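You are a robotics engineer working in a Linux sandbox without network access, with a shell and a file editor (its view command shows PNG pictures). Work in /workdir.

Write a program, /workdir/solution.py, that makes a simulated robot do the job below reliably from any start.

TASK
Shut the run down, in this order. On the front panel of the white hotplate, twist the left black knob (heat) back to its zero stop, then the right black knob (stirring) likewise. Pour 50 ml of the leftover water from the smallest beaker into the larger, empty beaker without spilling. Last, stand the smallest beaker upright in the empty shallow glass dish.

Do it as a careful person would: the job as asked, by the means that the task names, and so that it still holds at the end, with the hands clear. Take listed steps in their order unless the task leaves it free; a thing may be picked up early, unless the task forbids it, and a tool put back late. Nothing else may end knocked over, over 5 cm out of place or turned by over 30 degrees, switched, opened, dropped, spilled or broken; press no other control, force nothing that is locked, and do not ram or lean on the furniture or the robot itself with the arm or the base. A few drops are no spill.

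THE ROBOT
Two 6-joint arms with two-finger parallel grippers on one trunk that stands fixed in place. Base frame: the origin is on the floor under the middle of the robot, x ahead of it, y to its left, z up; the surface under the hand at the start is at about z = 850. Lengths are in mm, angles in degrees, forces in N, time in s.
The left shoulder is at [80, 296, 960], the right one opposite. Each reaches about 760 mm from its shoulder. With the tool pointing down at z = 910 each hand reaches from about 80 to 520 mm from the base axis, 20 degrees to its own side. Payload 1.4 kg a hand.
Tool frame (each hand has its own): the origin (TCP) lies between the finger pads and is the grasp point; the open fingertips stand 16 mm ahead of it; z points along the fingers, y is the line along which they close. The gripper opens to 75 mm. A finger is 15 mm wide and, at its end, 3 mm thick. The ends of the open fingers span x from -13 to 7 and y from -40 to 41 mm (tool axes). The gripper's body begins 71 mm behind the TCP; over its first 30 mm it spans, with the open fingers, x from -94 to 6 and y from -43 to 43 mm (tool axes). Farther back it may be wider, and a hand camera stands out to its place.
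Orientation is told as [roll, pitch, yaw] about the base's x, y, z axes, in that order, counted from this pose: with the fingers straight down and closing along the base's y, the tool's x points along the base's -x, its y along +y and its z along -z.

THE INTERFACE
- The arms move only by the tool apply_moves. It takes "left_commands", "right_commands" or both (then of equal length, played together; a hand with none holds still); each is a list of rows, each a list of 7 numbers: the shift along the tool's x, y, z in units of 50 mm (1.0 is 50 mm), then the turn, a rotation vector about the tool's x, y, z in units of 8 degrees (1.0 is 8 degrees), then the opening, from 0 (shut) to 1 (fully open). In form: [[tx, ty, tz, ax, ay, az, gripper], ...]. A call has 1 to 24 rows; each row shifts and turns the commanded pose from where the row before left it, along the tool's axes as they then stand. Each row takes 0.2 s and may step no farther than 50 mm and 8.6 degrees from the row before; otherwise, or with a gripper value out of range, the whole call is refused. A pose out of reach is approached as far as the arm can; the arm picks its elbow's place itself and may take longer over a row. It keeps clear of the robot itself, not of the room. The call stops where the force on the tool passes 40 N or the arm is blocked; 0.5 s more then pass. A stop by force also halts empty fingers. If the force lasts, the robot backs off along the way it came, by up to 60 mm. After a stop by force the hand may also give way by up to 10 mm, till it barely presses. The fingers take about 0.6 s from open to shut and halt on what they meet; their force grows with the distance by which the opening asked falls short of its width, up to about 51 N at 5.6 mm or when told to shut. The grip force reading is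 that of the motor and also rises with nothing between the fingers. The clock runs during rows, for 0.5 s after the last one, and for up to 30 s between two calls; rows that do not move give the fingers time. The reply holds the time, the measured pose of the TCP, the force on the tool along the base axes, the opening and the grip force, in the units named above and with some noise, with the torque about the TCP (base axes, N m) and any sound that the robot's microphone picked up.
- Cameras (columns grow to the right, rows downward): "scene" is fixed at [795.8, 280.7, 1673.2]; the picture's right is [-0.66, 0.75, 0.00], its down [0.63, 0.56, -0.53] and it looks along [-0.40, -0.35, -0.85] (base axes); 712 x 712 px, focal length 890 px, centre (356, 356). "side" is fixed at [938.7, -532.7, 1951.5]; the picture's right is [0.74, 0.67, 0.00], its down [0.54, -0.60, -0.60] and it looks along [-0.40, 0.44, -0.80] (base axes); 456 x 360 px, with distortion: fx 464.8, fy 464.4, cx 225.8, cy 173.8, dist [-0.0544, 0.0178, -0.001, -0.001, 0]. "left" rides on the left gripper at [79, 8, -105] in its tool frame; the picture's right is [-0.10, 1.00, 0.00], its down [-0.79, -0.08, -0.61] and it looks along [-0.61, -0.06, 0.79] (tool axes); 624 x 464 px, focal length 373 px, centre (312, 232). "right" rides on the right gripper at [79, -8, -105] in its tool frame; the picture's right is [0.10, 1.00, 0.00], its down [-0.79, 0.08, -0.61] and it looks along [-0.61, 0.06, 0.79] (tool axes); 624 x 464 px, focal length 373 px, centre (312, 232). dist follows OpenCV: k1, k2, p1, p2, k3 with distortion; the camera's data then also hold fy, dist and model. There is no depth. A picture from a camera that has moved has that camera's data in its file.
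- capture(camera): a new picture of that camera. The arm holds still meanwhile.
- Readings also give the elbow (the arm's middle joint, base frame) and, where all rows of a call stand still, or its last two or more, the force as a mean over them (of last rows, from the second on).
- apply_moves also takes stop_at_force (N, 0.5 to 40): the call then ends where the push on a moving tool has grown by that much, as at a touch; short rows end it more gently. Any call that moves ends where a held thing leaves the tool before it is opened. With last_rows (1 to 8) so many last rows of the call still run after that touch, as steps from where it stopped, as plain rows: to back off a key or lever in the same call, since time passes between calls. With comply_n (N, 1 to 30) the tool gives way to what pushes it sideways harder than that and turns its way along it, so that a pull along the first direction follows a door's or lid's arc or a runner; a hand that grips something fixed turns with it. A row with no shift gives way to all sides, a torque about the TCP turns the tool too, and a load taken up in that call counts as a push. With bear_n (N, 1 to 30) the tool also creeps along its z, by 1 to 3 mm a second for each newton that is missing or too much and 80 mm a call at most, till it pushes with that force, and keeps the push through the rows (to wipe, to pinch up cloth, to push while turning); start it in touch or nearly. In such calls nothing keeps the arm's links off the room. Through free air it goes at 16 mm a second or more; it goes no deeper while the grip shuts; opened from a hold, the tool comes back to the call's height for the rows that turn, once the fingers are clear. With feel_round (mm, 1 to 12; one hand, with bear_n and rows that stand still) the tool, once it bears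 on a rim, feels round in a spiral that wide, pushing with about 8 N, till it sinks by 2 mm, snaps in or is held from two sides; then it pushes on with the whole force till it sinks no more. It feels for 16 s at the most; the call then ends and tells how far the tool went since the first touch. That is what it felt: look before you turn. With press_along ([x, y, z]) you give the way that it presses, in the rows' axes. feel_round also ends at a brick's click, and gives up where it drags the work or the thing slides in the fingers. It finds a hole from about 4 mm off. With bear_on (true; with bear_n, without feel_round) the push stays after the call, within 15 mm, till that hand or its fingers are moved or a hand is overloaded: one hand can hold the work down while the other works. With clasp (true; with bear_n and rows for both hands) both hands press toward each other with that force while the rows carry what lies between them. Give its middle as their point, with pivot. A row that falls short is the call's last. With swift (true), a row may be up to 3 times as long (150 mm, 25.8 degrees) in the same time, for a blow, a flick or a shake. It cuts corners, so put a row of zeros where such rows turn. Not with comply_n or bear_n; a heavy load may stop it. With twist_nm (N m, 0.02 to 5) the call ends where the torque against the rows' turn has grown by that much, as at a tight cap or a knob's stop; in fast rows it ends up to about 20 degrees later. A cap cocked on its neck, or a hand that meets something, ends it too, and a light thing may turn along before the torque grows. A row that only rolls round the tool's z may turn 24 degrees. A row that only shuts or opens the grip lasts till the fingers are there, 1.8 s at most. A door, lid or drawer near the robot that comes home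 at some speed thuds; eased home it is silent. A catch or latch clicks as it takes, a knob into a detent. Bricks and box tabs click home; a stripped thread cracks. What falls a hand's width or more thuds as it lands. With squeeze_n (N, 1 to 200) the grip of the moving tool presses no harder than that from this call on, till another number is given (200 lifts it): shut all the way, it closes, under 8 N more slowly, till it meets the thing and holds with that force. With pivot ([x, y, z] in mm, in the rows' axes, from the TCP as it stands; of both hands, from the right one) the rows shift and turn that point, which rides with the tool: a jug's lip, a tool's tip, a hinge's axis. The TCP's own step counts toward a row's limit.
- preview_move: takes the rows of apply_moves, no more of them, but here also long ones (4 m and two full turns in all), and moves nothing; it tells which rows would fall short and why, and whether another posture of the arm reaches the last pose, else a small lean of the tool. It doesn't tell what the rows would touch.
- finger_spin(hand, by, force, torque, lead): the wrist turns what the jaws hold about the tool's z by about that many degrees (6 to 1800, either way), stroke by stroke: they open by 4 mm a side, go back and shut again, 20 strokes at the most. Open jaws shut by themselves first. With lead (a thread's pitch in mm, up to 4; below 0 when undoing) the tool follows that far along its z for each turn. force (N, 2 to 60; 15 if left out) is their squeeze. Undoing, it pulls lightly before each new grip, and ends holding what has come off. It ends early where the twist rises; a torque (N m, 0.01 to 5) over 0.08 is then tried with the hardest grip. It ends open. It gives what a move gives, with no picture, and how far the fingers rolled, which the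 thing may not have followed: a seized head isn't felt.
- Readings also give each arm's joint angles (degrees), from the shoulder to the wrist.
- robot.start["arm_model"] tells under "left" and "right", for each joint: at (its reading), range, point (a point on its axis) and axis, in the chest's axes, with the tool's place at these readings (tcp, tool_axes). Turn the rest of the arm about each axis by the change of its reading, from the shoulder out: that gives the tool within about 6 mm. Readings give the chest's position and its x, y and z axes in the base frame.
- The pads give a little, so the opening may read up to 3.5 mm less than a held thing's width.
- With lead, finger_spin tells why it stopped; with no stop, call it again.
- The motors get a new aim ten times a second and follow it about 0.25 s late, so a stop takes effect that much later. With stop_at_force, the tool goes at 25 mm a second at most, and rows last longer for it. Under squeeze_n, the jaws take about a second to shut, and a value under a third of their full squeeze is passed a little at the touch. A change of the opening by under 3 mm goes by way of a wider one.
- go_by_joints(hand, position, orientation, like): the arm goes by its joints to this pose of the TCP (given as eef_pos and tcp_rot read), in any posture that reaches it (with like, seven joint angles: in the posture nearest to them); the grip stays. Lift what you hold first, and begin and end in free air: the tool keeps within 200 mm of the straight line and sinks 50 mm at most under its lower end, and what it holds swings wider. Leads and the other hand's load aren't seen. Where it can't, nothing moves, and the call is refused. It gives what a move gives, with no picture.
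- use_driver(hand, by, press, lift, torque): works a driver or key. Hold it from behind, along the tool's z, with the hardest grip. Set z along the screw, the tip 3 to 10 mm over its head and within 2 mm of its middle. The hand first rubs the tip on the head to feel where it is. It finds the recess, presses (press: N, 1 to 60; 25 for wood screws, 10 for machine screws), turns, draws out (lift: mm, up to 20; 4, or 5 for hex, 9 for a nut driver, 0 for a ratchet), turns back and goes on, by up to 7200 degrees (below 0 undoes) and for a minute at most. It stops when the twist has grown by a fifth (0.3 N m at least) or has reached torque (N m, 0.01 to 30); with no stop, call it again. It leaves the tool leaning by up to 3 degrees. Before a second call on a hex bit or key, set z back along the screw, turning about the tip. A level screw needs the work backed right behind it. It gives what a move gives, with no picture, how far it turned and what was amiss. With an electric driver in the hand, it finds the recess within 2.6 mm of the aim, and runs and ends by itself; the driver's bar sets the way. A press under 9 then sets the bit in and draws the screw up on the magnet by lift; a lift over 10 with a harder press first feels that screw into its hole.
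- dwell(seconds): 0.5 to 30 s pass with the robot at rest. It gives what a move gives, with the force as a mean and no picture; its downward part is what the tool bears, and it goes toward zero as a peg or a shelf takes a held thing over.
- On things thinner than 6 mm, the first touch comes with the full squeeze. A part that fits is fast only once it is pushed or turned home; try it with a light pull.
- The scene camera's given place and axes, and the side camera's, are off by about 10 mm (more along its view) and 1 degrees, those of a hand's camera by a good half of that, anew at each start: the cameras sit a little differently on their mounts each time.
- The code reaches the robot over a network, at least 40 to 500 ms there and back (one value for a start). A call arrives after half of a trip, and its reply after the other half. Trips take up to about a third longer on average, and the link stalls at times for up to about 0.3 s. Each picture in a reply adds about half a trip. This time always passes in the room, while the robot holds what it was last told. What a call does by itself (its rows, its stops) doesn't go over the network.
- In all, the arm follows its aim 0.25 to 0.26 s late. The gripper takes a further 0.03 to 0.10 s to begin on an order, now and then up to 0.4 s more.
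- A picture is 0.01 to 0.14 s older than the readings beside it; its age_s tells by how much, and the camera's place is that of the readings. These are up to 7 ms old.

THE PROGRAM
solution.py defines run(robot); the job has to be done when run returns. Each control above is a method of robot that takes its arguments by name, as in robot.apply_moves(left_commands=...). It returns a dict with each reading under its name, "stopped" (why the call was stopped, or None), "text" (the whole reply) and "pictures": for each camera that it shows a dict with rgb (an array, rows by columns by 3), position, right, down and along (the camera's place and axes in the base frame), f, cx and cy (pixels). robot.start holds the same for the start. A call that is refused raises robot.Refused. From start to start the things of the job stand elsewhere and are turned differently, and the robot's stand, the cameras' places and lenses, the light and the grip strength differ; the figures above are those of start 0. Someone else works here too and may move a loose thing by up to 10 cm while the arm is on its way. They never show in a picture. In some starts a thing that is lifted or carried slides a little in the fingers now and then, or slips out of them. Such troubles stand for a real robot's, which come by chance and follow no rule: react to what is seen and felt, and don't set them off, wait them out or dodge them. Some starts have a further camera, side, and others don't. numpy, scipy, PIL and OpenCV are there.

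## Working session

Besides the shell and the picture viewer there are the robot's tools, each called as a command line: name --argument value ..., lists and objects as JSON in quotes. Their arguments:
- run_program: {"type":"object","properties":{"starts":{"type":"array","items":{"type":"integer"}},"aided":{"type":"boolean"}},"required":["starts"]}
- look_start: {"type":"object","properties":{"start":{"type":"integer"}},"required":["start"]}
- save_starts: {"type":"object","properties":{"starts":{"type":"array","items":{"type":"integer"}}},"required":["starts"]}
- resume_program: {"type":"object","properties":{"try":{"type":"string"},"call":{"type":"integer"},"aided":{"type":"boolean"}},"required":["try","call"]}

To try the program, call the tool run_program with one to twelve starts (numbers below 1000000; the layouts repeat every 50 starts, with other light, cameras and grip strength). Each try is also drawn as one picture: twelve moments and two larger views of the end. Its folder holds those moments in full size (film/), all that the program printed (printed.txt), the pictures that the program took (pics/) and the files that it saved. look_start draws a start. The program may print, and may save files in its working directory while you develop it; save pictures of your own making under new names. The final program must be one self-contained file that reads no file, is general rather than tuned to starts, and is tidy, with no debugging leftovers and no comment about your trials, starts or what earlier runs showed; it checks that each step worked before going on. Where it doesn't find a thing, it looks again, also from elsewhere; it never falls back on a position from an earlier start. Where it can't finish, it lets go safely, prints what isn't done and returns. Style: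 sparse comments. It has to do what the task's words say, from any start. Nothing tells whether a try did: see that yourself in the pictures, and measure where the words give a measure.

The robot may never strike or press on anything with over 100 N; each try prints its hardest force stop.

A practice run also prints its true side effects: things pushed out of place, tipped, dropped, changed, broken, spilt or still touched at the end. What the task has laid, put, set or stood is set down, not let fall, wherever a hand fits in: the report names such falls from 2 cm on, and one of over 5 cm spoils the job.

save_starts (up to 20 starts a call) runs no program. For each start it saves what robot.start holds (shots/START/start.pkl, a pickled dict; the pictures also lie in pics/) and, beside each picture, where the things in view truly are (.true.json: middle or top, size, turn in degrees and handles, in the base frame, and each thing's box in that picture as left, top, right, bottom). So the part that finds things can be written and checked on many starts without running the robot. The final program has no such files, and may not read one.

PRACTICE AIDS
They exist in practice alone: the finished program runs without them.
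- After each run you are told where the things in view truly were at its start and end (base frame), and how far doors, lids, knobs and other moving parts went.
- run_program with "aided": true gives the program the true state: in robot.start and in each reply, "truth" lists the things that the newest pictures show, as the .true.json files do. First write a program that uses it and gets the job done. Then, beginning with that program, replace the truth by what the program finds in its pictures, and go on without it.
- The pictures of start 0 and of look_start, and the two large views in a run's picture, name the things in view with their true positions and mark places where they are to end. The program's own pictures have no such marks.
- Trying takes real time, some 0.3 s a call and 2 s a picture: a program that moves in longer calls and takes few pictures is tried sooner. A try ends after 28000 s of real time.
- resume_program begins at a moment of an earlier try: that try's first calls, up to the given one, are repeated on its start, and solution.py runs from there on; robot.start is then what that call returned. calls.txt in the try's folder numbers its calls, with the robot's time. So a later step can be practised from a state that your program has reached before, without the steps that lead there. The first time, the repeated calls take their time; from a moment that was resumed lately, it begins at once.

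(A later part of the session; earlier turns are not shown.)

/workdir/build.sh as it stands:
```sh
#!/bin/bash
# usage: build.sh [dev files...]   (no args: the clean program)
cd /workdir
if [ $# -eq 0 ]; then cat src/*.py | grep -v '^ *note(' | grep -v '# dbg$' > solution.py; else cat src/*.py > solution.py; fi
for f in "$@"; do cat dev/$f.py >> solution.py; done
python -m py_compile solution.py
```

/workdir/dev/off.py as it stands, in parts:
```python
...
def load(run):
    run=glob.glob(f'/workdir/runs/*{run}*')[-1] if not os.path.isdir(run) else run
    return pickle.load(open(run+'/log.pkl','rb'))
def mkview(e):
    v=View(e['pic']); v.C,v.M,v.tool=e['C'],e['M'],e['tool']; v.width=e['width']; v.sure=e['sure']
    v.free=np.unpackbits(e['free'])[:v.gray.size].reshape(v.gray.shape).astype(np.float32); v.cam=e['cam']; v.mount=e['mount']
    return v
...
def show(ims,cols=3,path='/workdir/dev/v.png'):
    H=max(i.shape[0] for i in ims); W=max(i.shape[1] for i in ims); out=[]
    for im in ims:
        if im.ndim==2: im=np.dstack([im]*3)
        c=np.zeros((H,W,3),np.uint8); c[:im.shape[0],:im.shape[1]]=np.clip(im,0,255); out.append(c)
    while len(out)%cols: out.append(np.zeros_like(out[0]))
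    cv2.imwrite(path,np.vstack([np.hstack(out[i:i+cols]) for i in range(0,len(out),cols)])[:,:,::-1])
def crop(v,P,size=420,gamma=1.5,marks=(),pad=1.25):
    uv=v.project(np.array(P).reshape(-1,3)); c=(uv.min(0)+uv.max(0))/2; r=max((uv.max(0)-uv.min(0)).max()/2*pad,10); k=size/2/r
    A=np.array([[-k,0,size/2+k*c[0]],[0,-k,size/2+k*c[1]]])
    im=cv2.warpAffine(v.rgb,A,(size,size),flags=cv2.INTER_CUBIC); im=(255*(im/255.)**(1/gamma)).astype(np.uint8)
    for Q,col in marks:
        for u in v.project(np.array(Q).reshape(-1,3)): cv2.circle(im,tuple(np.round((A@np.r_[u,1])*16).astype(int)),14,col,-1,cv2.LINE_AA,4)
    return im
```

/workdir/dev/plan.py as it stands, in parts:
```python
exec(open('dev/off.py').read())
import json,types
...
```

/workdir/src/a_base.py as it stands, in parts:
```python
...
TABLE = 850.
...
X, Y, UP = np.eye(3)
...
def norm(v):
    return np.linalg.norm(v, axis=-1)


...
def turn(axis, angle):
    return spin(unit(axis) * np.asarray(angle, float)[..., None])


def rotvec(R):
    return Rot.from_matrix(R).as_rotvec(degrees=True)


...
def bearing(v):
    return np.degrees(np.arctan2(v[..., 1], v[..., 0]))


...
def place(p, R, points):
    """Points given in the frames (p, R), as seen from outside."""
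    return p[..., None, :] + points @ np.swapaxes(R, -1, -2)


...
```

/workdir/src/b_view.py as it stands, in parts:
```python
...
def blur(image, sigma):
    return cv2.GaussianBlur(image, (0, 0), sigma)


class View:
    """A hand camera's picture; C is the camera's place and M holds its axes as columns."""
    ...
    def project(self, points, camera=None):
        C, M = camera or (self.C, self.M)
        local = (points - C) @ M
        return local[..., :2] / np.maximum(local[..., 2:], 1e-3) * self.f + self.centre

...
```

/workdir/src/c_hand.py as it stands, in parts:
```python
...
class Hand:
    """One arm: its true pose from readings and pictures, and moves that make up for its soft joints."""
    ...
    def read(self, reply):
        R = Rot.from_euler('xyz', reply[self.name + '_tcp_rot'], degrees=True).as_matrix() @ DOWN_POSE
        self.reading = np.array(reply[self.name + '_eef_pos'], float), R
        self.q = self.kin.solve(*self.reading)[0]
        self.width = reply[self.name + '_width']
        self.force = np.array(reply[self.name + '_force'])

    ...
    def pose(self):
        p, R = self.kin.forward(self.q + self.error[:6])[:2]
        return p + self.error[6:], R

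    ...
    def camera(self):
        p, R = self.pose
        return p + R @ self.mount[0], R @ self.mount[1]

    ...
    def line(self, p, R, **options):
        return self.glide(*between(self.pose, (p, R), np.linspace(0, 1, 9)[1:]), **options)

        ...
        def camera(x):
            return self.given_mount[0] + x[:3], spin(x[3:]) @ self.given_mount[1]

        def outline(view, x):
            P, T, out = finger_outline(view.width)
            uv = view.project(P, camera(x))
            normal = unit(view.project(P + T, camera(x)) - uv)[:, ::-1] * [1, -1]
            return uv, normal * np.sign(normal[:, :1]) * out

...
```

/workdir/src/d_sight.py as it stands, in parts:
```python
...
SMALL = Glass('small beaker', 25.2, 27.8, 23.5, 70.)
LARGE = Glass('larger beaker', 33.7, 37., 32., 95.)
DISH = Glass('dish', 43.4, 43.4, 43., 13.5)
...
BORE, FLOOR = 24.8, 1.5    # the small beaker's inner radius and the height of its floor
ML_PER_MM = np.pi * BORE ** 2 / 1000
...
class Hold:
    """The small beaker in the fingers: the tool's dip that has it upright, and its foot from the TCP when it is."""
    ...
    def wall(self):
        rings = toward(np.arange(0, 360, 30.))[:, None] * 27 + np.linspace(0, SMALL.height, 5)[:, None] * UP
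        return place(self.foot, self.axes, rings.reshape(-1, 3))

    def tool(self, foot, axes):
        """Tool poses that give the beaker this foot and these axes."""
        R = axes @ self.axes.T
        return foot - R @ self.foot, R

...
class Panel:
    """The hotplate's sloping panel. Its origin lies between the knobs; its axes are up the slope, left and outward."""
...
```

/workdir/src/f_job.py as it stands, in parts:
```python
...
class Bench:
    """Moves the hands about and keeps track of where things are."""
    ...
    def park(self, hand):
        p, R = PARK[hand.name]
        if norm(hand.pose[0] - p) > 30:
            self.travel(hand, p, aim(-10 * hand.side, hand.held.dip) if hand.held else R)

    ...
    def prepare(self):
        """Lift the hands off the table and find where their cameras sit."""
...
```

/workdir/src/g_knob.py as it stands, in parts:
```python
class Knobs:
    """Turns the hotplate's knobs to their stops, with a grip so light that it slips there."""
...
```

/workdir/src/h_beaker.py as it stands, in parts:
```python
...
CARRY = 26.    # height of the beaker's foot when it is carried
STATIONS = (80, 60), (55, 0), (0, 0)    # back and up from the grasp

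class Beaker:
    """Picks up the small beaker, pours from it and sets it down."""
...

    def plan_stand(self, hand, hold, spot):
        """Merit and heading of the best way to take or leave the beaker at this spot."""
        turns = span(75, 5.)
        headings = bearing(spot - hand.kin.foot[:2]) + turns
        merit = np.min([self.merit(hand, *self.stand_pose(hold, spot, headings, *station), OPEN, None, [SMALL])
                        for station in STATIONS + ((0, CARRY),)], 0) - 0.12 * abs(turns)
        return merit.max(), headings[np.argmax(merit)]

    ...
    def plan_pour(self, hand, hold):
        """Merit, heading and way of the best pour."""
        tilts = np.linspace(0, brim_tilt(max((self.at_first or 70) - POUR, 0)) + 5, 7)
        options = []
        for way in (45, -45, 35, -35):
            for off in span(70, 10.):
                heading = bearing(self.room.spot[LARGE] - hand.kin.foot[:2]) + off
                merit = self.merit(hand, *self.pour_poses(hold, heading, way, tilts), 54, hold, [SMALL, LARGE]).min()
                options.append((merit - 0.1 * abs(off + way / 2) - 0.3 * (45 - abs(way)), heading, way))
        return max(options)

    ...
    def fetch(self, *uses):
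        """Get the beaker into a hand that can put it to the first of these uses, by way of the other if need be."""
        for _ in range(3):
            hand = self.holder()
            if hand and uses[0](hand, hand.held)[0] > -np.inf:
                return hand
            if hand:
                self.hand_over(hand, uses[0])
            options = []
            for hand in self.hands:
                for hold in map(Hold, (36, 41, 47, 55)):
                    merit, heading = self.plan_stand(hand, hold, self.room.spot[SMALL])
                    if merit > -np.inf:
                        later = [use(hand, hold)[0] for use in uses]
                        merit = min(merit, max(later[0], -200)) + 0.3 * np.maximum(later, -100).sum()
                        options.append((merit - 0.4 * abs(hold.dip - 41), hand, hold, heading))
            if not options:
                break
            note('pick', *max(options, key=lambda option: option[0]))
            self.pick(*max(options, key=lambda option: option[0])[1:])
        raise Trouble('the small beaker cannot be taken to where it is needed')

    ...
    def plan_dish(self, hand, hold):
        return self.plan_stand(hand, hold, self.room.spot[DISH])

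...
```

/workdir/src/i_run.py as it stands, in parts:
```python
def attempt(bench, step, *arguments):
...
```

```bash
cd /workdir && python - <<'E'
def sub(f,a,b,n=1):
    s=open(f).read(); assert s.count(a)>=1,(f,a); open(f,'w').write(s.replace(a,b))
f='src/h_beaker.py'
sub(f,"STATIONS = ","HOLDS = [Hold(dip) for dip in (36, 41, 47, 55)] + [Hold(30, (6, 0, -52))]\nSTATIONS = ")
sub(f,"for hold in map(Hold, (36, 41, 47, 55)):","for hold in HOLDS:")
sub(f,"def plan_stand(self, hand, hold, spot):","def plan_stand(self, hand, hold, spot, skip=(SMALL,)):")
sub(f,"OPEN, None, [SMALL])","OPEN, None, skip)")
sub(f,"self.plan_stand(hand, hold, self.room.spot[DISH])","self.plan_stand(hand, hold, self.room.spot[DISH], (SMALL, DISH))")
sub(f,"for way in (45, -45, 35, -35):","for way in (45, -45, 55, -55, 65, -65):")
sub(f,"- 0.3 * (45 - abs(way))","- 0.8 * (abs(way) - 45)")
E
cat > dev/hooks.py <<'E'


import pickle, traceback
LOG = []
np.set_printoptions(precision=1, suppress=True, linewidth=200)
TAG = ['']
OUT = open('trace.txt', 'w')
def P(*a): print(*a, file=OUT, flush=True)
_print = print
def print(*a, **k):
    _print(*a, **k)
    if 'file' not in k: _print(*a, file=OUT, flush=True)
_look, _capture, _send = Hand.look, Hand.capture, Hand.send
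TRUTH = {}
NAMES = {SMALL: 'small beaker', LARGE: 'medium beaker', DISH: 'petri dish'}
class Spy:
    def __init__(self, robot):
        self._r = robot; self.start = robot.start; self.Refused = robot.Refused; self.n = 0; self.clock = 0
        self.note(robot.start)
    def note(self, r):
        for t in r.get('truth') or []:
            old = TRUTH.get(t['name'])
            if old and t['name'] in ('medium beaker', 'petri dish', 'small beaker') and norm(np.subtract(old['centre'], t['centre'])) > 3 and (t['name'] != 'small beaker' or max(old['centre'][2], t['centre'][2]) < 888):
                P('  TRUTH MOVED', t['name'], old['centre'], t['centre'], 'call', self.n)
            TRUTH[t['name']] = t
        self.clock = r.get('clock', self.clock)
        self.last = r
        snd = [l for l in r['text'].split('\n') if 'sound' in l or 'heard' in l]
        if snd: P('  SOUND', self.n, snd)
        return r
    def __getattr__(self, k):
        f = getattr(self._r, k)
        def g(**kw):
            self.n += 1
            return self.note(f(**kw))
        return g
def capture(self):
    v = _capture(self)
    LOG.append(dict(tag=TAG[0], cam=self.name, pic=self.robot.last['pictures'][self.name], q=self.q, width=self.width, p=self.pose[0], truth=dict(TRUTH), call=self.robot.n, clock=self.robot.clock))
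    v.index = len(LOG) - 1
    return v
def look(self):
    before = self.camera
    v = _look(self)
    LOG[v.index].update(C=v.C, M=v.M, tool=v.tool, sure=v.sure, free=np.packbits(v.free > 0.5), mount=self.mount, error=self.error.copy())
    if self.held: LOG[v.index].update(held=(self.held.dip, self.held.offset), free_hand=np.packbits(v.in_hand.free > 0.5))
    P(f'[{v.index}] c{self.robot.n} t{self.robot.clock:.0f} look {self.name} sure {v.sure} score {getattr(v, "lattice_score", 0):.0f} jump', self.camera[0] - before[0], rotvec(self.camera[1] @ before[1].T), 'tcp', v.tool[0])
    return v
def send(self, poses, **kw):
    ok = _send(self, poses, **kw)
    if not ok: print('  STOP', self.name, self.robot.n, self.robot.last['stopped'], [l for l in self.robot.last['text'].split('\n') if 'reach' in l], self.pose[0], self.force)
    P(f'      c{self.robot.n} t{self.robot.clock:.1f} {self.name} rows {len(poses)} p', self.pose[0], 'qerr', np.round(self.goal - self.q, 1), 'bias', self.bias, 'F', self.force, 'w', self.width)
    return ok
Hand.look, Hand.capture, Hand.send = look, capture, send
def extra(robot, cam, tag=''):
    LOG.append(dict(tag=tag, cam=cam, pic=robot.capture(camera=cam)['pictures'][cam], truth=dict(TRUTH)))
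def save(robot, **more):
    pickle.dump(dict(start=robot.start, log=LOG, **more), open('log.pkl', 'wb'))
def tr(name): return TRUTH.get(name, {})
def fmt(x):
    if isinstance(x, Hold): return f'Hold({x.dip:.1f},{x.offset})'
    if isinstance(x, (float, np.floating)): return f'{x:.2f}'
    return getattr(x, 'name', x)
def note(kind, *a):
    if kind in ('survey', 'track', 'search'):
        g, spot, c, seen = a[:4]
        t = tr(NAMES[g]).get('centre')
        if seen > 0.05 or a[4:] == (True,): P(f'  {kind} {g.name} {spot} c {c:.2f} seen {seen:.2f}', '' if t is None else f'err {spot - t[:2]}', 'TARGET' if a[4:] == (True,) else '')
    elif kind == 'panel':
        p = a[0]; t = tr('heat knob').get('pivot')
        P('  panel', None if p is None else (p.origin, round(float(p.heading), 1), None if t is None else p.origin - t + [0, 23, 0]), round(Panel.last_share, 2))
    elif kind == 'knob':
        P('  knob', *map(fmt, a), f'ridge {Panel.last_ridge:.2f}', 'true', tr('heat knob').get('now'), tr('stirring speed knob').get('now'))
    elif kind == 'hold':
        hold, fit, hand, view = a; p, R = hand.pose; t = tr('small beaker')
        c = p + R @ (hold.foot + hold.axes[:, 2] * 35.5)
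        LOG[view.index]['refit'] = hold.dip, hold.offset
        P('  hold', fmt(hold), fmt(fit), 'centre', c, 'tilt', fmt(np.degrees(np.arccos((R @ hold.axes)[2, 2]))), *(('err', c - t['centre'], 'true tilt', t.get('tilt')) if t else ()))
    elif kind == 'level':
        lv, sc = a; pk = [i for i in range(len(sc)) if sc[i] == sc[max(i - 6, 0):i + 7].max()]
        P('  level', [(round(float((lv[i] - FLOOR) * ML_PER_MM), 1), round(float(sc[i]), 2)) for i in sorted(pk, key=lambda i: -sc[i])[:4]])
    else:
        P('  ' + kind, *map(fmt, a))
_run = run
def run(robot):
    robot = Spy(robot)
    try: main(robot)
    except Exception: print(traceback.format_exc())
    save(robot)
main = _run
E
cat > dev/x3.py <<'E'

def main(robot):
    bench = Bench(robot)
    knobs, beaker = Knobs(bench), Beaker(bench)
    bench.prepare()
    attempt(bench, beaker.pour)
    attempt(bench, beaker.stand_in_dish)
    for hand in bench.hands:
        bench.park(hand)
    print('water', beaker.at_first, beaker.water, beaker.lag)
E
./build.sh hooks x3
```

```text
(no output)
```

run_program --starts '[100]' --aided true

```text
start 100: the program ran to its end; ended at 123 s after 57 calls; force stops 0; side effects: none; picture: runs/009_start100/film.png
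truly, at the start (base frame, mm): heat knob middle [664.0, 138.0, 922.0], turned to 90.0 degrees (shut 0.0, open 280.0); stirring speed knob middle [664.0, 92.0, 922.0], turned to 90.0 degrees (shut 0.0, open 280.0); small beaker middle [510.0, -155.0, 886.0], turned -95.0 degrees; medium beaker middle [529.0, -276.0, 898.0], turned 82.0 degrees; petri dish middle [511.0, -29.0, 857.0], turned 8.0 degrees; red crocodile clip middle [621.0, -521.0, 855.0], turned 0.0 degrees; purge tube connector middle [732.0, 115.0, 1019.0], turned -90.0 degrees; hotplate stirrer middle [758.0, 115.0, 1051.0], turned -90.0 degrees; paper strip middle [798.0, -368.0, 850.0], its own corners [[768.0, -96.0, 850.0], [769.0, -640.0, 850.0], [827.0, -640.0, 850.0], [826.0, -96.0, 850.0]], 100% lying open; purge tube middle [765.0, 162.0, 1036.0]; cell stand middle [800.0, 118.0, 953.0], turned -90.0 degrees; glass cell middle [811.0, 108.0, 988.0], turned -90.0 degrees; cell cap middle [798.0, 115.0, 1024.0], turned -90.0 degrees
truly, at the end (base frame, mm): heat knob middle [664.0, 138.0, 922.0], turned to 90.0 degrees (shut 0.0, open 280.0); stirring speed knob middle [664.0, 92.0, 922.0], turned to 90.0 degrees (shut 0.0, open 280.0); small beaker middle [492.0, -30.0, 890.0], turned -59.0 degrees; medium beaker middle [529.0, -276.0, 898.0], turned 82.0 degrees; petri dish middle [489.0, -32.0, 857.0], turned 11.0 degrees; purge tube connector middle [732.0, 115.0, 1019.0], turned -90.0 degrees; red crocodile clip middle [621.0, -521.0, 855.0], turned 0.0 degrees
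truly, parts that move: heat knob turns from 0 (shut) to 280 (open) degrees: 90 at the start, 90 to 90 on the way, 90 at the end; stirring speed knob turns from 0 (shut) to 280 (open) degrees: 90 at the start, 90 to 90 on the way, 90 at the end; clamp thumb screw turns from 0 (shut) to 180 (open) degrees: 0 at the start, 0 to 0 on the way, 0 at the end
water 75.0 25.25 -1.9426769439559166
```

```bash
cd /workdir; cut -c1-200 runs/009_start100/trace.txt
```

```text
      c1 t1.9 left rows 6 p [386.2 222.  984.1] qerr [ 0.   0.  -0.3  0.1  0.   0. ] bias [0. 0. 0. 0. 0. 0.] F [-1.7  0.2 -1.1] w 75.0
      c2 t5.1 left rows 12 p [ 320.3  218.3 1065.3] qerr [-0.5 -0.1  0.1  0.1 -0.5 -0.5] bias [ 0.   0.  -0.1  0.1  0.   0. ] F [3.2 0.8 4.3] w 75.0
      c3 t6.8 left rows 3 p [ 320.   218.1 1065.6] qerr [-0.8 -0.1  0.1  0.1 -0.9 -0.5] bias [-0.2 -0.1 -0.1  0.1 -0.2 -0.2] F [0.5 0.  1.3] w 29.7
      c5 t8.9 left rows 3 p [ 320.   218.1 1065.6] qerr [-1.  -0.1  0.1  0.1 -1.1 -0.5] bias [-0.2 -0.1 -0.1  0.1 -0.2 -0.2] F [0.9 1.1 1.4] w 75.0
      c7 t12.1 right rows 6 p [ 394.  -300.2  982.8] qerr [-0.1 -0.5  0.1 -0.2 -0.   0. ] bias [0. 0. 0. 0. 0. 0.] F [-3.4  0.7 -1.9] w 75.0
      c8 t15.2 right rows 12 p [ 319.4 -301.4 1066.8] qerr [ 0.5  0.2  0.3 -0.2  0.2  0.1] bias [-0.  -0.2  0.  -0.1 -0.   0. ] F [3.5 2.9 3.4] w 75.0
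      c9 t17.0 right rows 3 p [ 318.8 -300.9 1066.7] qerr [ 0.4  0.5 -0.  -0.1  0.4  0.3] bias [ 0.2 -0.1  0.1 -0.2  0.1  0.1] F [ 0.9 -0.2  1.9] w 29.7
      c11 t18.9 right rows 3 p [ 318.8 -301.1 1066.5] qerr [ 0.5  0.4  0.  -0.2  0.4  0.3] bias [ 0.2 -0.1  0.1 -0.2  0.1  0.1] F [-0.7  0.8  0.2] w 74.7
      c13 t22.1 right rows 7 p [ 328.7 -269.5 1058.4] qerr [-0.1  0.5 -0.7  0.4  0.1  0. ] bias [ 0.2 -0.1  0.1 -0.2  0.1  0.1] F [-1.9 -1.3 -1.9] w 74.7
[4] c14 t22 look right sure True score 258 jump [10.9  2.9 -2.5] [ 1.4 -3.8  0.3] tcp [ 342.5 -264.7 1065.2]
      c15 t25.0 right rows 8 p [ 348.7  -97.9 1061.8] qerr [-0.5 -0.2  0.7 -0.5 -0.2 -0.2] bias [ 0.1  0.  -0.2 -0.   0.1  0.1] F [-3.7 -2.9 -2.8] w 74.7
[5] c16 t25 look right sure True score 200 jump [ 0.7  1.  -0.8] [-0.3  0.2 -0. ] tcp [ 349.3  -97.2 1060.3]
      c17 t28.3 right rows 10 p [ 319.3 -301.4 1065.9] qerr [ 0.2  0.4 -0.1  0.1 -0.1  0. ] bias [-0.1 -0.   0.1 -0.2  0.1 -0. ] F [2.5 1.7 4.2] w 74.7
      c18 t30.6 left rows 8 p [ 340.    81.6 1059.8] qerr [ 0.1  0.2 -0.3  0.1 -0.2  0.1] bias [-0.2 -0.1 -0.1  0.1 -0.2 -0.2] F [-1.8  3.6 -3.2] w 75.0
[6] c19 t31 look left sure True score 212 jump [12.4 -0.3 -2.9] [ 0.3 -2.1 -0.4] tcp [ 354.1   80.7 1060.8]
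      c20 t33.4 left rows 7 p [ 331.3  209.3 1060.3] qerr [-0.  -0.5  0.5 -0.2  0.1  0.1] bias [-0.2  0.  -0.2  0.1 -0.3 -0.1] F [ 2.3 -3.1  1.3] w 75.0
[7] c21 t33 look left sure True score 165 jump [-0.1 -1.2  0.2] [-0.3 -0.1 -0.1] tcp [ 331.2  207.5 1060.6]
  align small beaker [ 1.5 -0.5] 0.54 0.53
  survey larger beaker [ 544.5 -274.5] c 0.45 seen 2.92 err [15.5  1.5] 
  survey small beaker [ 525.5 -153.5] c 0.56 seen 3.63 err [15.5  1.5] 
  survey dish [525.  -26.5] c 0.36 seen 4.00 err [14.   2.5] 
  pick 80.88 right Hold(41.0,[  3.   0. -40.]) -2.52
      c22 t46.1 right rows 10 p [ 442.4 -150.8  947.2] qerr [ 0.2 -0.2 -0.3  0.4  0.5  0.6] bias [ 0.   0.1  0.1 -0.2  0.  -0. ] F [-1.9 -3.  -1. ] w 74.7
[8] c23 t46 look right sure True score 112 jump [ 0.4 -2.7  0.2] [-0.1  0.   0. ] tcp [ 442.9 -153.5  947.3]
  track larger beaker [ 544.5 -274.5] c 0.43 seen 0.98 err [15.5  1.5] 
  track small beaker [ 526.5 -153.5] c 0.29 seen 1.00 err [16.5  1.5] TARGET
  track dish [525.5 -27.5] c 0.35 seen 1.00 err [14.5  1.5] 
      c24 t49.3 right rows 9 p [ 467.7 -151.3  890.9] qerr [-0.   0.3 -0.2  0.  -0.1 -0. ] bias [ 0.1  0.  -0.1 -0.1  0.2  0.2] F [-0.5  0.8  1.7] w 74.7
[9] c25 t49 look right sure True score 43 jump [0.6 0.6 0.4] [ 0.1 -0.1  0. ] tcp [ 468.3 -150.6  891.5]
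  track larger beaker [ 546.  -277.5] c 0.30 seen 0.78 err [17.  -1.5] 
  track small beaker [ 534. -155.] c 0.44 seen 1.00 err [24.  0.] TARGET
  track dish [527.5 -29.5] c 0.46 seen 0.78 err [16.5 -0.5] 
      c26 t52.5 right rows 9 p [ 530.3 -154.6  890. ] qerr [-0.1  0.1 -0.3  0.2 -0.2 -0.3] bias [ 0.1  0.2 -0.2 -0.1  0.2  0.2] F [-4.8 -1.2 -0.2] w 74.7
[10] c27 t52 look right sure True score 35 jump [-0.1  0.3  0. ] [ 0.  -0.1  0.1] tcp [ 530.2 -154.1  890.2]
  track larger beaker [ 542.5 -276. ] c 0.34 seen 0.40 err [13.5  0. ] 
  track small beaker [ 529.5 -154. ] c 0.44 seen 1.00 err [19.5  1. ] TARGET
  track dish [527.  -28.5] c 0.44 seen 0.45 err [16.   0.5] 
      c28 t54.2 right rows 2 p [ 525.4 -154.9  885.9] qerr [-0.  -0.4 -0.1 -0.1 -0.3 -0. ] bias [ 0.1  0.2 -0.3  0.   0.1  0.1] F [ 3.3  1.1 -0.1] w 74.7
      c29 t55.4 right rows 2 p [ 526.3 -153.1  887.9] qerr [ 0.  -0.3  0.2 -0.3  0.4  0.2] bias [ 0.1  0.  -0.3 -0.  -0.1  0.1] F [-1.6 -1.7 -1.4] w 74.7
      c30 t58.5 right rows 6 p [ 526.5 -152.8  888.4] qerr [ 0.  -0.3  0.3 -0.3  0.5  0.1] bias [ 0.1 -0.1 -0.2 -0.2  0.1  0.2] F [ 1.4  1.4 -1. ] w 52.2
  closed 52.20
      c31 t60.5 right rows 6 p [ 528.4 -152.7  917.8] qerr [-0.  -0.   0.2  0.3  0.  -0. ] bias [ 0.1 -0.1 -0.2 -0.2  0.1  0.2] F [-1.  -0.4 -5. ] w 52.2
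[11] c32 t60 look right sure True score 67 jump [ 0.1 -1.3 -0. ] [-0.1  0.3  0.1] tcp [ 528.5 -153.7  917. ]
  hold Hold(41.0,[  5.    0.5 -38.8]) 0.60 centre [ 533.5 -153.4  913.8] tilt 0.19 err [21.5  1.6 -1.2] true tilt 1
  track larger beaker [ 540.  -275.5] c 0.36 seen 0.53 err [11.   0.5] 
  track dish [526.5 -28.5] c 0.40 seen 0.45 err [15.5  0.5] 
  pour right 23.03 45
      c33 t66.8 right rows 18 p [ 444.6 -386.5 1011.8] qerr [-0.   0.2  0.2  0.3 -0.3 -0.1] bias [ 0.1 -0.1 -0.1 -0.   0.1  0.2] F [-4.7  3.3 -2.9] w 52.2
[12] c34 t67 look right sure True score 152 jump [ 0.3  3.4 -0.4] [ 0.2  0.  -0. ] tcp [ 444.9 -383.1 1011.5]
  hold Hold(43.0,[ 17.    0.  -34.6]) 0.51 centre [ 460.6 -376.5 1013.1] tilt 2.38 err [32.6  8.5  4.1] true tilt 1
  track larger beaker [ 544.5 -274.5] c 0.46 seen 0.82 err [15.5  1.5] TARGET
  track dish [527.5 -29.5] c 0.33 seen 0.59 err [16.5 -0.5] 
      c35 t70.1 right rows 6 p [ 495.1 -359.7  972. ] qerr [-0.1  0.4 -0.2 -0.1  0.5 -0.1] bias [ 0.  -0.1 -0.1  0.1  0.   0.2] F [-4.3  0.2 -3.3] w 52.2
[13] c36 t70 look right sure True score 146 jump [-0.3 -0.7  0.1] [-0.1 -0.  -0.3] tcp [ 495.1 -361.1  972.1]
  hold Hold(38.0,[ 11.5   0.  -35.8]) 0.51 centre [ 505.6 -356.6  970.8] tilt 4.73 err [27.6  7.4  0.8] true tilt 1
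  track larger beaker [ 547.  -272.5] c 0.44 seen 0.82 err [18.   3.5] TARGET
  track dish [528.  -27.5] c 0.36 seen 0.38 err [17.   1.5] 
  level [(75.0, 0.75), (117.8, 0.22), (83.5, -0.18), (96.8, -0.21)]
  missing 50.00 75.00 None
      c37 t75.8 right rows 19 p [ 518.5 -324.1  992.6] qerr [-0.  -0.   0.7 -0.4 -0.  -0.1] bias [ 0.   0.1 -0.1  0.1  0.2  0.1] F [-5.6 -1.5 -3. ] w 52.2
[14] c38 t76 look right sure True score 123 jump [-0.2  0.6  0.3] [0.  0.1 0.1] tcp [ 518.1 -323.3  992.8]
  hold Hold(41.0,[  3.    0.5 -38.5]) 0.47 centre [ 519.8 -324.   989. ] tilt 39.93 err [18.8  4.  -2. ] true tilt 39
  track larger beaker [ 544.  -273.5] c 0.51 seen 0.71 err [15.   2.5] 
  track dish [526. -28.] c 0.46 seen 0.36 err [15.  1.] 
      c40 t86.9 right rows 42 p [ 527.  -317.9  986.7] qerr [-0.   0.2  0.5 -0.4  0.1  0.2] bias [ 0.   0.1  0.2 -0.1  0.2  0.1] F [-6.7 -2.7 -2.2] w 51.9
[15] c42 t90 look right sure True score 98 jump [-0.3  0.2 -0.8] [-0.  -0.  -0.1] tcp [ 526.8 -318.   985.9]
  tipped 69.64 69.53
      c43 t94.9 right rows 20 p [ 513.1 -354.8  958.3] qerr [-0.1  0.  -0.5  1.  -0.3 -0.3] bias [ 0.   0.2  0.4 -0.3  0.2  0.2] F [ 1.  -0.7 -0.5] w 51.9
[16] c44 t95 look right sure True score 116 jump [0.8 0.1 0.3] [-0.1 -0.2  0.3] tcp [ 513.5 -353.9  958.9]
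  hold Hold(38.0,[  1.    0.  -21.4]) 0.53 centre [ 515.  -353.2  973. ] tilt 2.67 err [18.   2.8 17. ] true tilt 2
  track larger beaker [ 547. -272.] c 0.44 seen 0.76 err [18.  4.] 
  track dish [527.5 -29. ] c 0.38 seen 0.24 err [16.5  0. ] 
  level [(25.2, 0.12), (17.8, 0.01), (32.5, -0.1), (56.5, -0.11)]
  missing 0.25 25.25 -1.94
      c45 t101.4 right rows 20 p [454.5 -66.8 932.7] qerr [-0.1  0.3 -0.2  0.2 -0.  -0.3] bias [-0.   0.2  0.2  0.1  0.1  0.1] F [-4.8 -2.8  0.3] w 51.9
[17] c46 t101 look right sure True score 91 jump [-0.2 -1.5 -0.2] [-0.5 -0.  -0.3] tcp [454.6 -68.7 932. ]
  hold Hold(39.5,[-14.    1.   -3.7]) 0.50 centre [441.2 -75.2 963.4] tilt 1.60 err [ 3.2 -4.2 34.4] true tilt 4
  track dish [526. -27.] c 0.31 seen 1.00 err [15.  2.] TARGET
      c47 t105.1 right rows 8 p [544.  -18.9 892.4] qerr [ 0.1  0.8  0.6  0.5 -0.   0.1] bias [-0.1  0.3  0.1  0.2  0.1 -0. ] F [-8.4 -3.8  1.7] w 51.9
[18] c48 t105 look right sure True score 22 jump [-1.   0.5  0.2] [-0.1  0.1  0.1] tcp [542.8 -18.2 892.4]
  hold Hold(35.5,[ -1.5   0.  -21.7]) 0.47 centre [542.  -18.6 906.2] tilt 2.20 err [18.   1.4 16.2] true tilt 0
  track dish [529.  -26.5] c 0.37 seen 1.00 err [17.   1.5] TARGET
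      c49 t107.8 right rows 4 p [531.  -26.  893.4] qerr [ 0.1 -0.6 -0.   0.4  0.   0. ] bias [-0.   0.6  0.3  0.4  0.1 -0. ] F [ 4.4  3.1 -1.3] w 51.9
      c50 t109.0 right rows 2 p [529.4 -26.8 893.6] qerr [ 0.  -0.3 -0.2 -0.  -0.   0.1] bias [-0.   0.4  0.3  0.6  0.1  0. ] F [ 4.7  3.1 -2.8] w 51.9
      c51 t110.1 right rows 2 p [529.7 -26.7 894.9] qerr [ 0.1 -0.2  0.  -0.3  0.2 -0. ] bias [0.  0.3 0.2 0.6 0.1 0. ] F [-0.8  0.8 -3. ] w 51.9
  TRUTH MOVED petri dish [510.0, -29.0, 857.0] [516.0, -27.0, 857.0] call 52
      c52 t112.7 right rows 9 p [539.2 -20.  892.5] qerr [-0.2  1.4  0.9  1.3 -0.5 -0.3] bias [0.1 0.1 0.2 0.4 0.2 0. ] F [ 0.3 -1.1  3.1] w 51.9
  down [ 8.9  5.7 18.8] [ 0.3 -1.1  3.1]
      c53 t114.2 right rows 3 p [536.2 -21.7 884.9] qerr [-0.2  1.   0.1  1.7 -0.5 -0.3] bias [0.1 0.1 0.2 0.4 0.2 0. ] F [-0.6 -1.2  1.4] w 75.0
  TRUTH MOVED petri dish [516.0, -27.0, 857.0] [492.0, -31.0, 857.0] call 54
      c54 t116.6 right rows 8 p [485.9 -51.7 872.9] qerr [-0.1 -0.4  0.3  0.8 -0.2  0.1] bias [0.1 0.1 0.2 0.4 0.2 0. ] F [ 5.5  3.7 -1.6] w 75.0
  TRUTH MOVED petri dish [492.0, -31.0, 857.0] [489.0, -32.0, 857.0] call 55
      c55 t119.0 right rows 8 p [458.5 -68.3 926. ] qerr [ 0.  -0.2 -0.3 -0.5 -0.  -0.2] bias [ 0.  -0.   0.3  0.7  0.1  0.1] F [ 1.4 -0.2 -1.7] w 75.0
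[19] c56 t119 look right sure True score 72 jump [ 1.1  0.  -0.1] [ 0.1 -0.1 -0.1] tcp [459.6 -68.3 926.1]
  track dish [528.5 -15.5] c 0.20 seen 1.00 err [39.5 16.5] 
  track small beaker [520.  -18.5] c 0.27 seen 1.00 err [28.  11.5] TARGET
      c57 t123.2 right rows 13 p [ 319.7 -298.7 1060.9] qerr [-0.5  0.  -0.7  0.3 -0.4 -0.2] bias [ 0.  -0.1  0.2  0.5  0.1  0. ] F [ 0.6  2.8 -4.8] w 75.0
water 75.0 25.25 -1.9426769439559166
```

View /workdir/runs/009_start100/film.png

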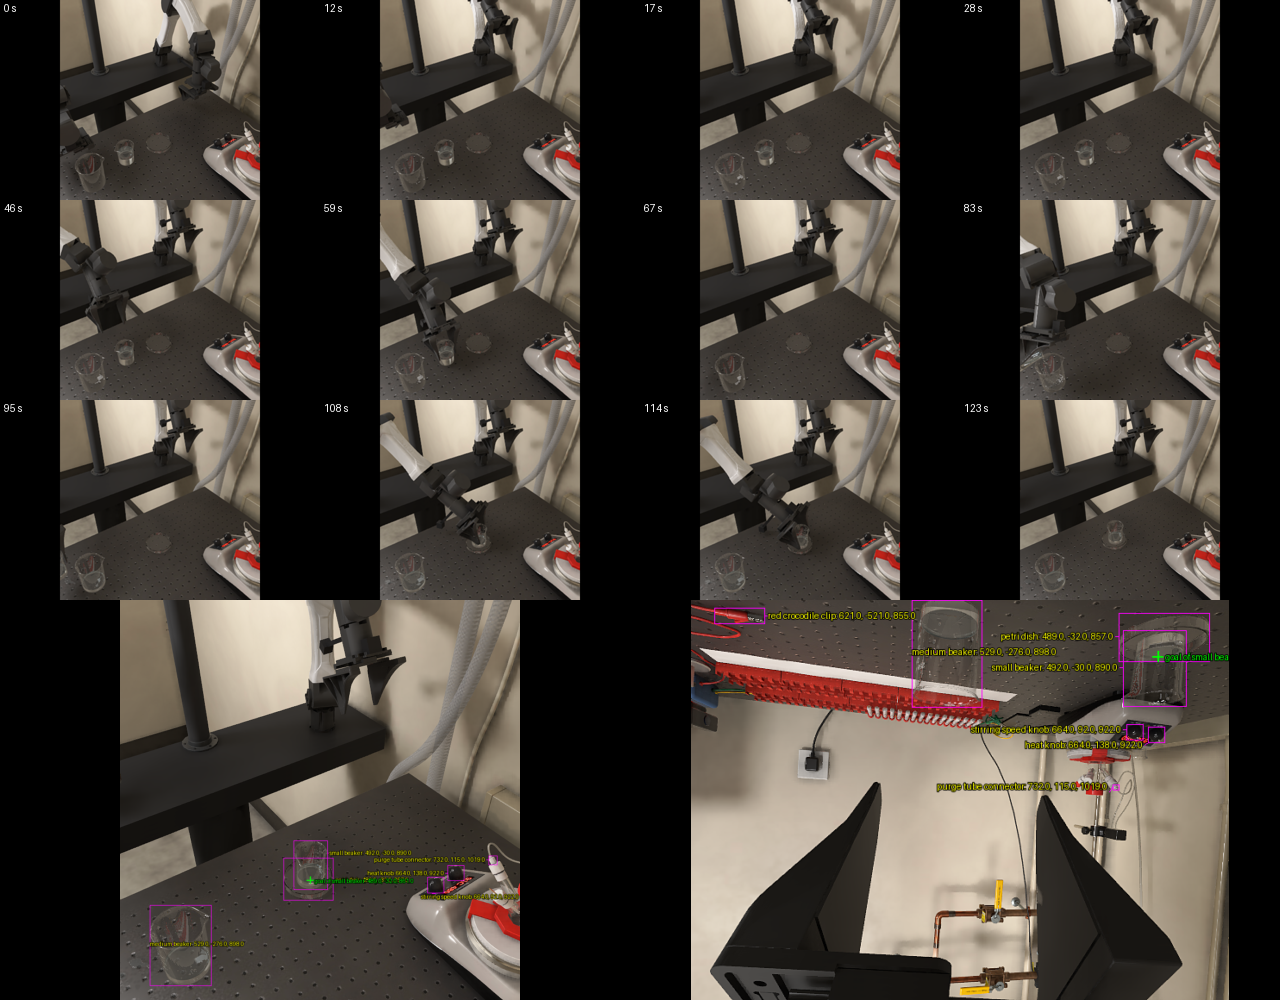

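```bash
cd /workdir && cat > dev/h1.py <<'E'
exec(open('dev/off.py').read())
D=load(sys.argv[1]); L=D['log']
def inhand(e):
    v=View(e['pic']); v.C,v.M=e['mount']; v.free=np.unpackbits(e['free_hand'])[:v.gray.size].reshape(v.gray.shape).astype(np.float32); return v
ims=[]
H0=Hold(41,(0,0,-38.5))
for i,e in enumerate(L):
    if 'held' not in e: continue
    v=inhand(e); H=Hold(*e.get('refit',e['held']))
    ims.append(crop(v,H0.wall(),size=440,gamma=1.2,marks=[(SMALL.outline(H.foot,H.axes,v.C)[0],(0,255,0))] if len(sys.argv)>2 else [],pad=1.25))
    cv2.putText(ims[-1],str(i),(5,20),0,.7,(0,255,0),2)
show(ims[:12],4)
E
python dev/h1.py 009_start100 1
```

```text
(no output)
```

View /workdir/dev/v.png

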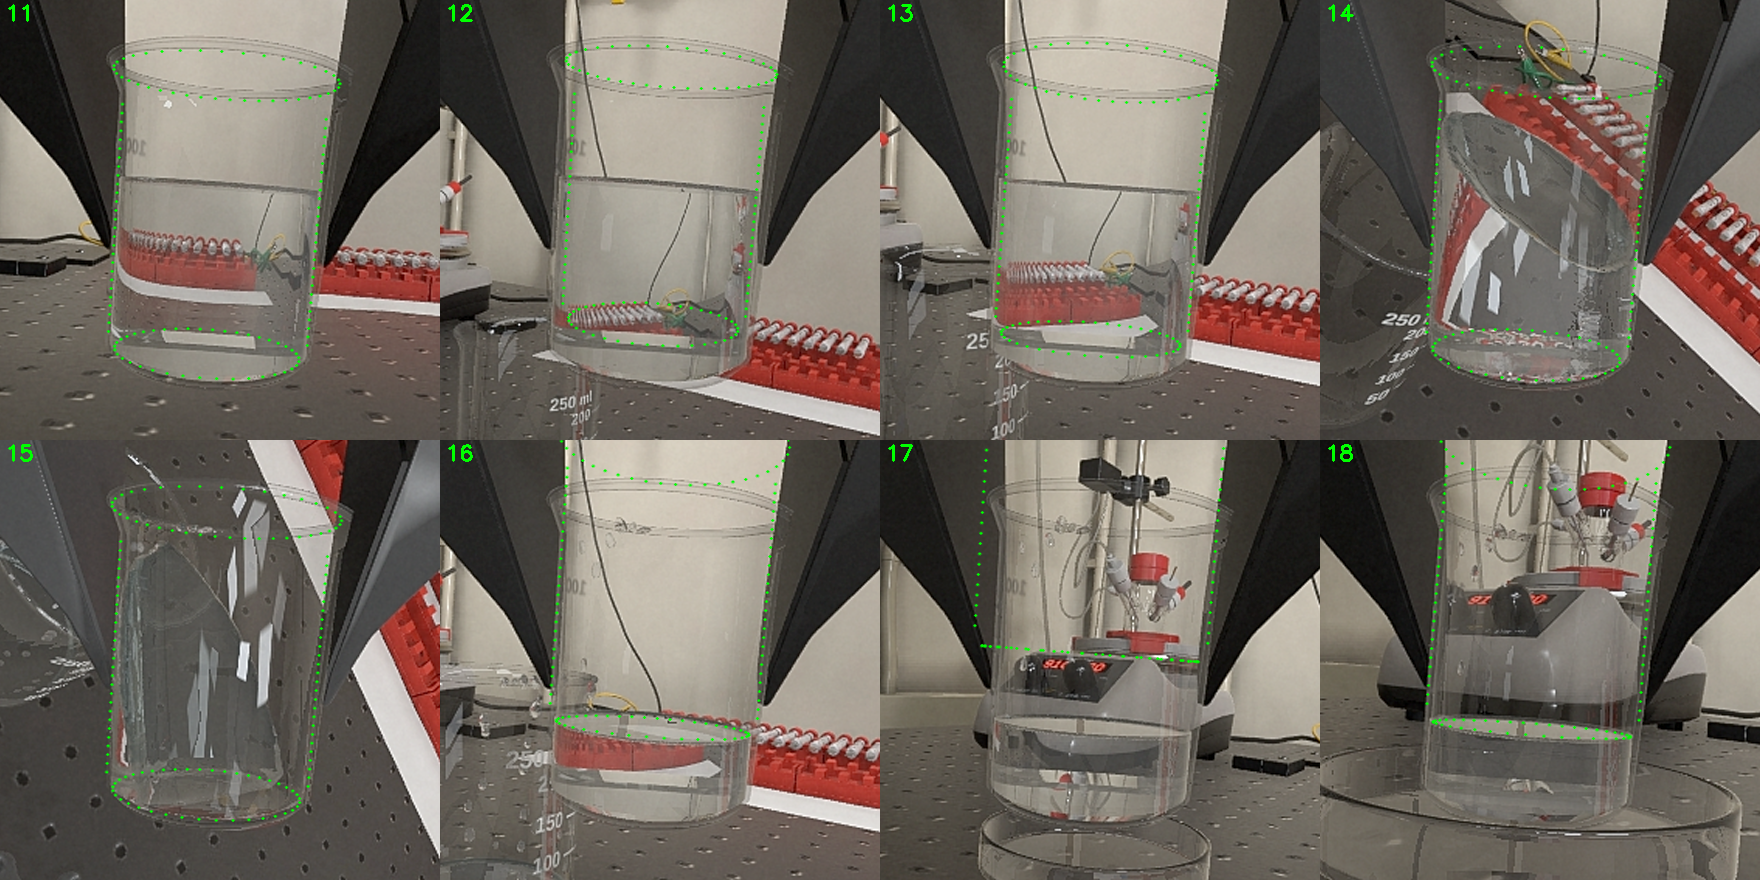

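```bash
cd /workdir && cat > dev/h2.py <<'E'
exec(open('dev/off.py').read())
D=load(sys.argv[1]); L=D['log']
def inhand(e):
    v=View(e['pic']); v.C,v.M=e['mount']; v.free=np.unpackbits(e['free_hand'])[:v.gray.size].reshape(v.gray.shape).astype(np.float32); return v
H=Hold(41,(0,0,-38.5))
vs=[inhand(e) for e in L if 'held' in e]
v=vs[0]; print(H.axes.T@(v.C-H.foot))
# rectify on the plane through the axis
k=10
a,b=np.meshgrid(np.arange(38,-38,-1/k),np.arange(82,-14,-1/k))
P=place(H.foot,H.axes,np.stack([0*a,a,b],-1).reshape(-1,3))
def rect(im): return cv2.remap(im,v.project(P).astype(np.float32).reshape(a.shape+(2,)),None,cv2.INTER_CUBIC)
hp=np.median([blur(x.log,.5)-blur(x.log,2) for x in vs],0).astype(np.float32)
ims=[128+rect(hp)*1800,rect(vs[0].rgb)]
ims=[np.clip(i,0,255).astype(np.uint8) for i in ims]; ims[0]=np.dstack([ims[0]]*3).copy()
for im in ims:
    for z in range(-10,81,10): cv2.line(im,(0,(82-z)*k),(15,(82-z)*k),(0,255,0)); cv2.putText(im,str(z),(16,(82-z)*k+4),0,.5,(0,255,0))
    for y in range(-35,36,5): cv2.line(im,((38-y)*k,0),((38-y)*k,15),(0,255,0)); cv2.putText(im,str(y),((38-y)*k-8,30),0,.4,(0,255,0))
show(ims,2)
E
python dev/h2.py 009_start100
```

```text
[-141.5   -6.9   39.9]
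```

View /workdir/dev/v.png

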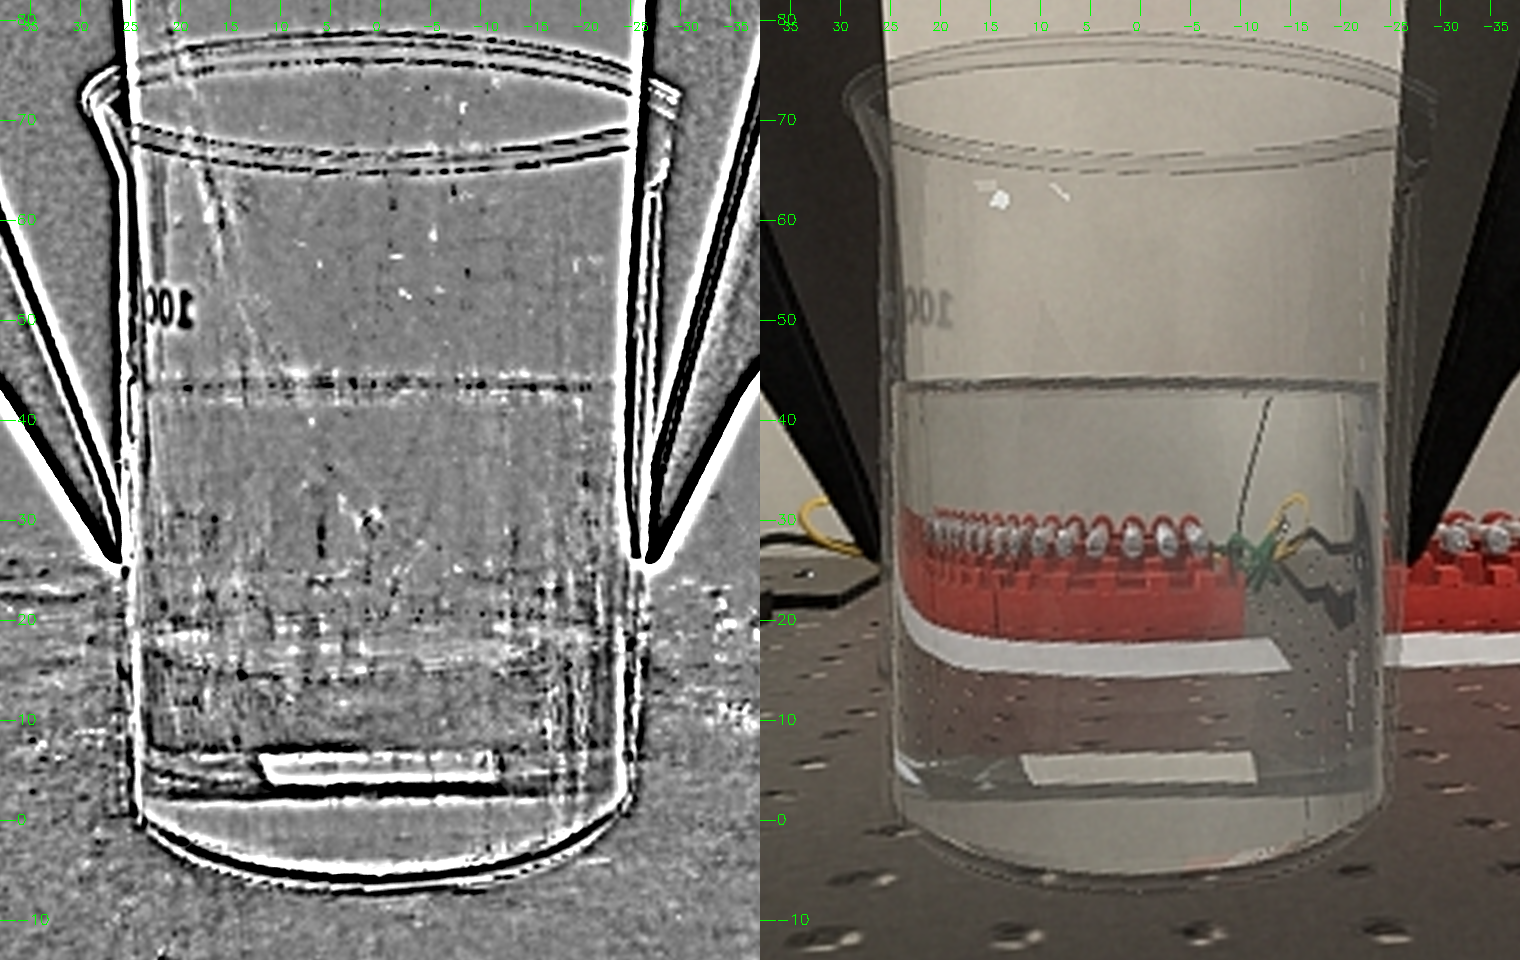

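```bash
cd /workdir && cat > dev/h3.py <<'E'
exec(open('dev/off.py').read())
D=load(sys.argv[1]); L=D['log']; off=np.array(eval(sys.argv[2]))
ims=[]
for arg in sys.argv[3:]:
    i,n=arg.split(':'); e=L[int(i)]; v=mkview(e)
    c=np.r_[np.array(e['truth'][NAMES[n]]['centre'][:2])+off,TABLE]
    ax=turn(UP,bearing(c-v.C)); print(arg,ax.T@(v.C-c))
    k=5.5
    a,b=np.meshgrid(np.arange(52,-52,-1/k),np.arange(110,-30,-1/k))
    P=place(c,ax,np.stack([0*a,a,b],-1).reshape(-1,3))
    im=cv2.remap(v.rgb,v.project(P).astype(np.float32).reshape(a.shape+(2,)),None,cv2.INTER_CUBIC); im=(255*(im/255.)**(1/1.4)).astype(np.uint8)
    for z in range(-20,111,10): y=int((110-z)*k); cv2.line(im,(0,y),(15,y),(0,255,0)); cv2.putText(im,str(z),(16,y+4),0,.45,(0,255,0))
    for y in range(-50,51,10): x=int((52-y)*k); cv2.line(im,(x,0),(x,15),(0,255,0)); cv2.putText(im,str(y),(x-8,30),0,.4,(0,255,0))
    ims.append(im)
show(ims,3)
E
python dev/h3.py 009_start100 "15.5,1.5" 16:large 8:large 9:dish
```

```text
16:large [-212.3    0.   109.5]
8:large [-270.9    0.    99.6]
9:dish [-235.1    0.    42.4]
```

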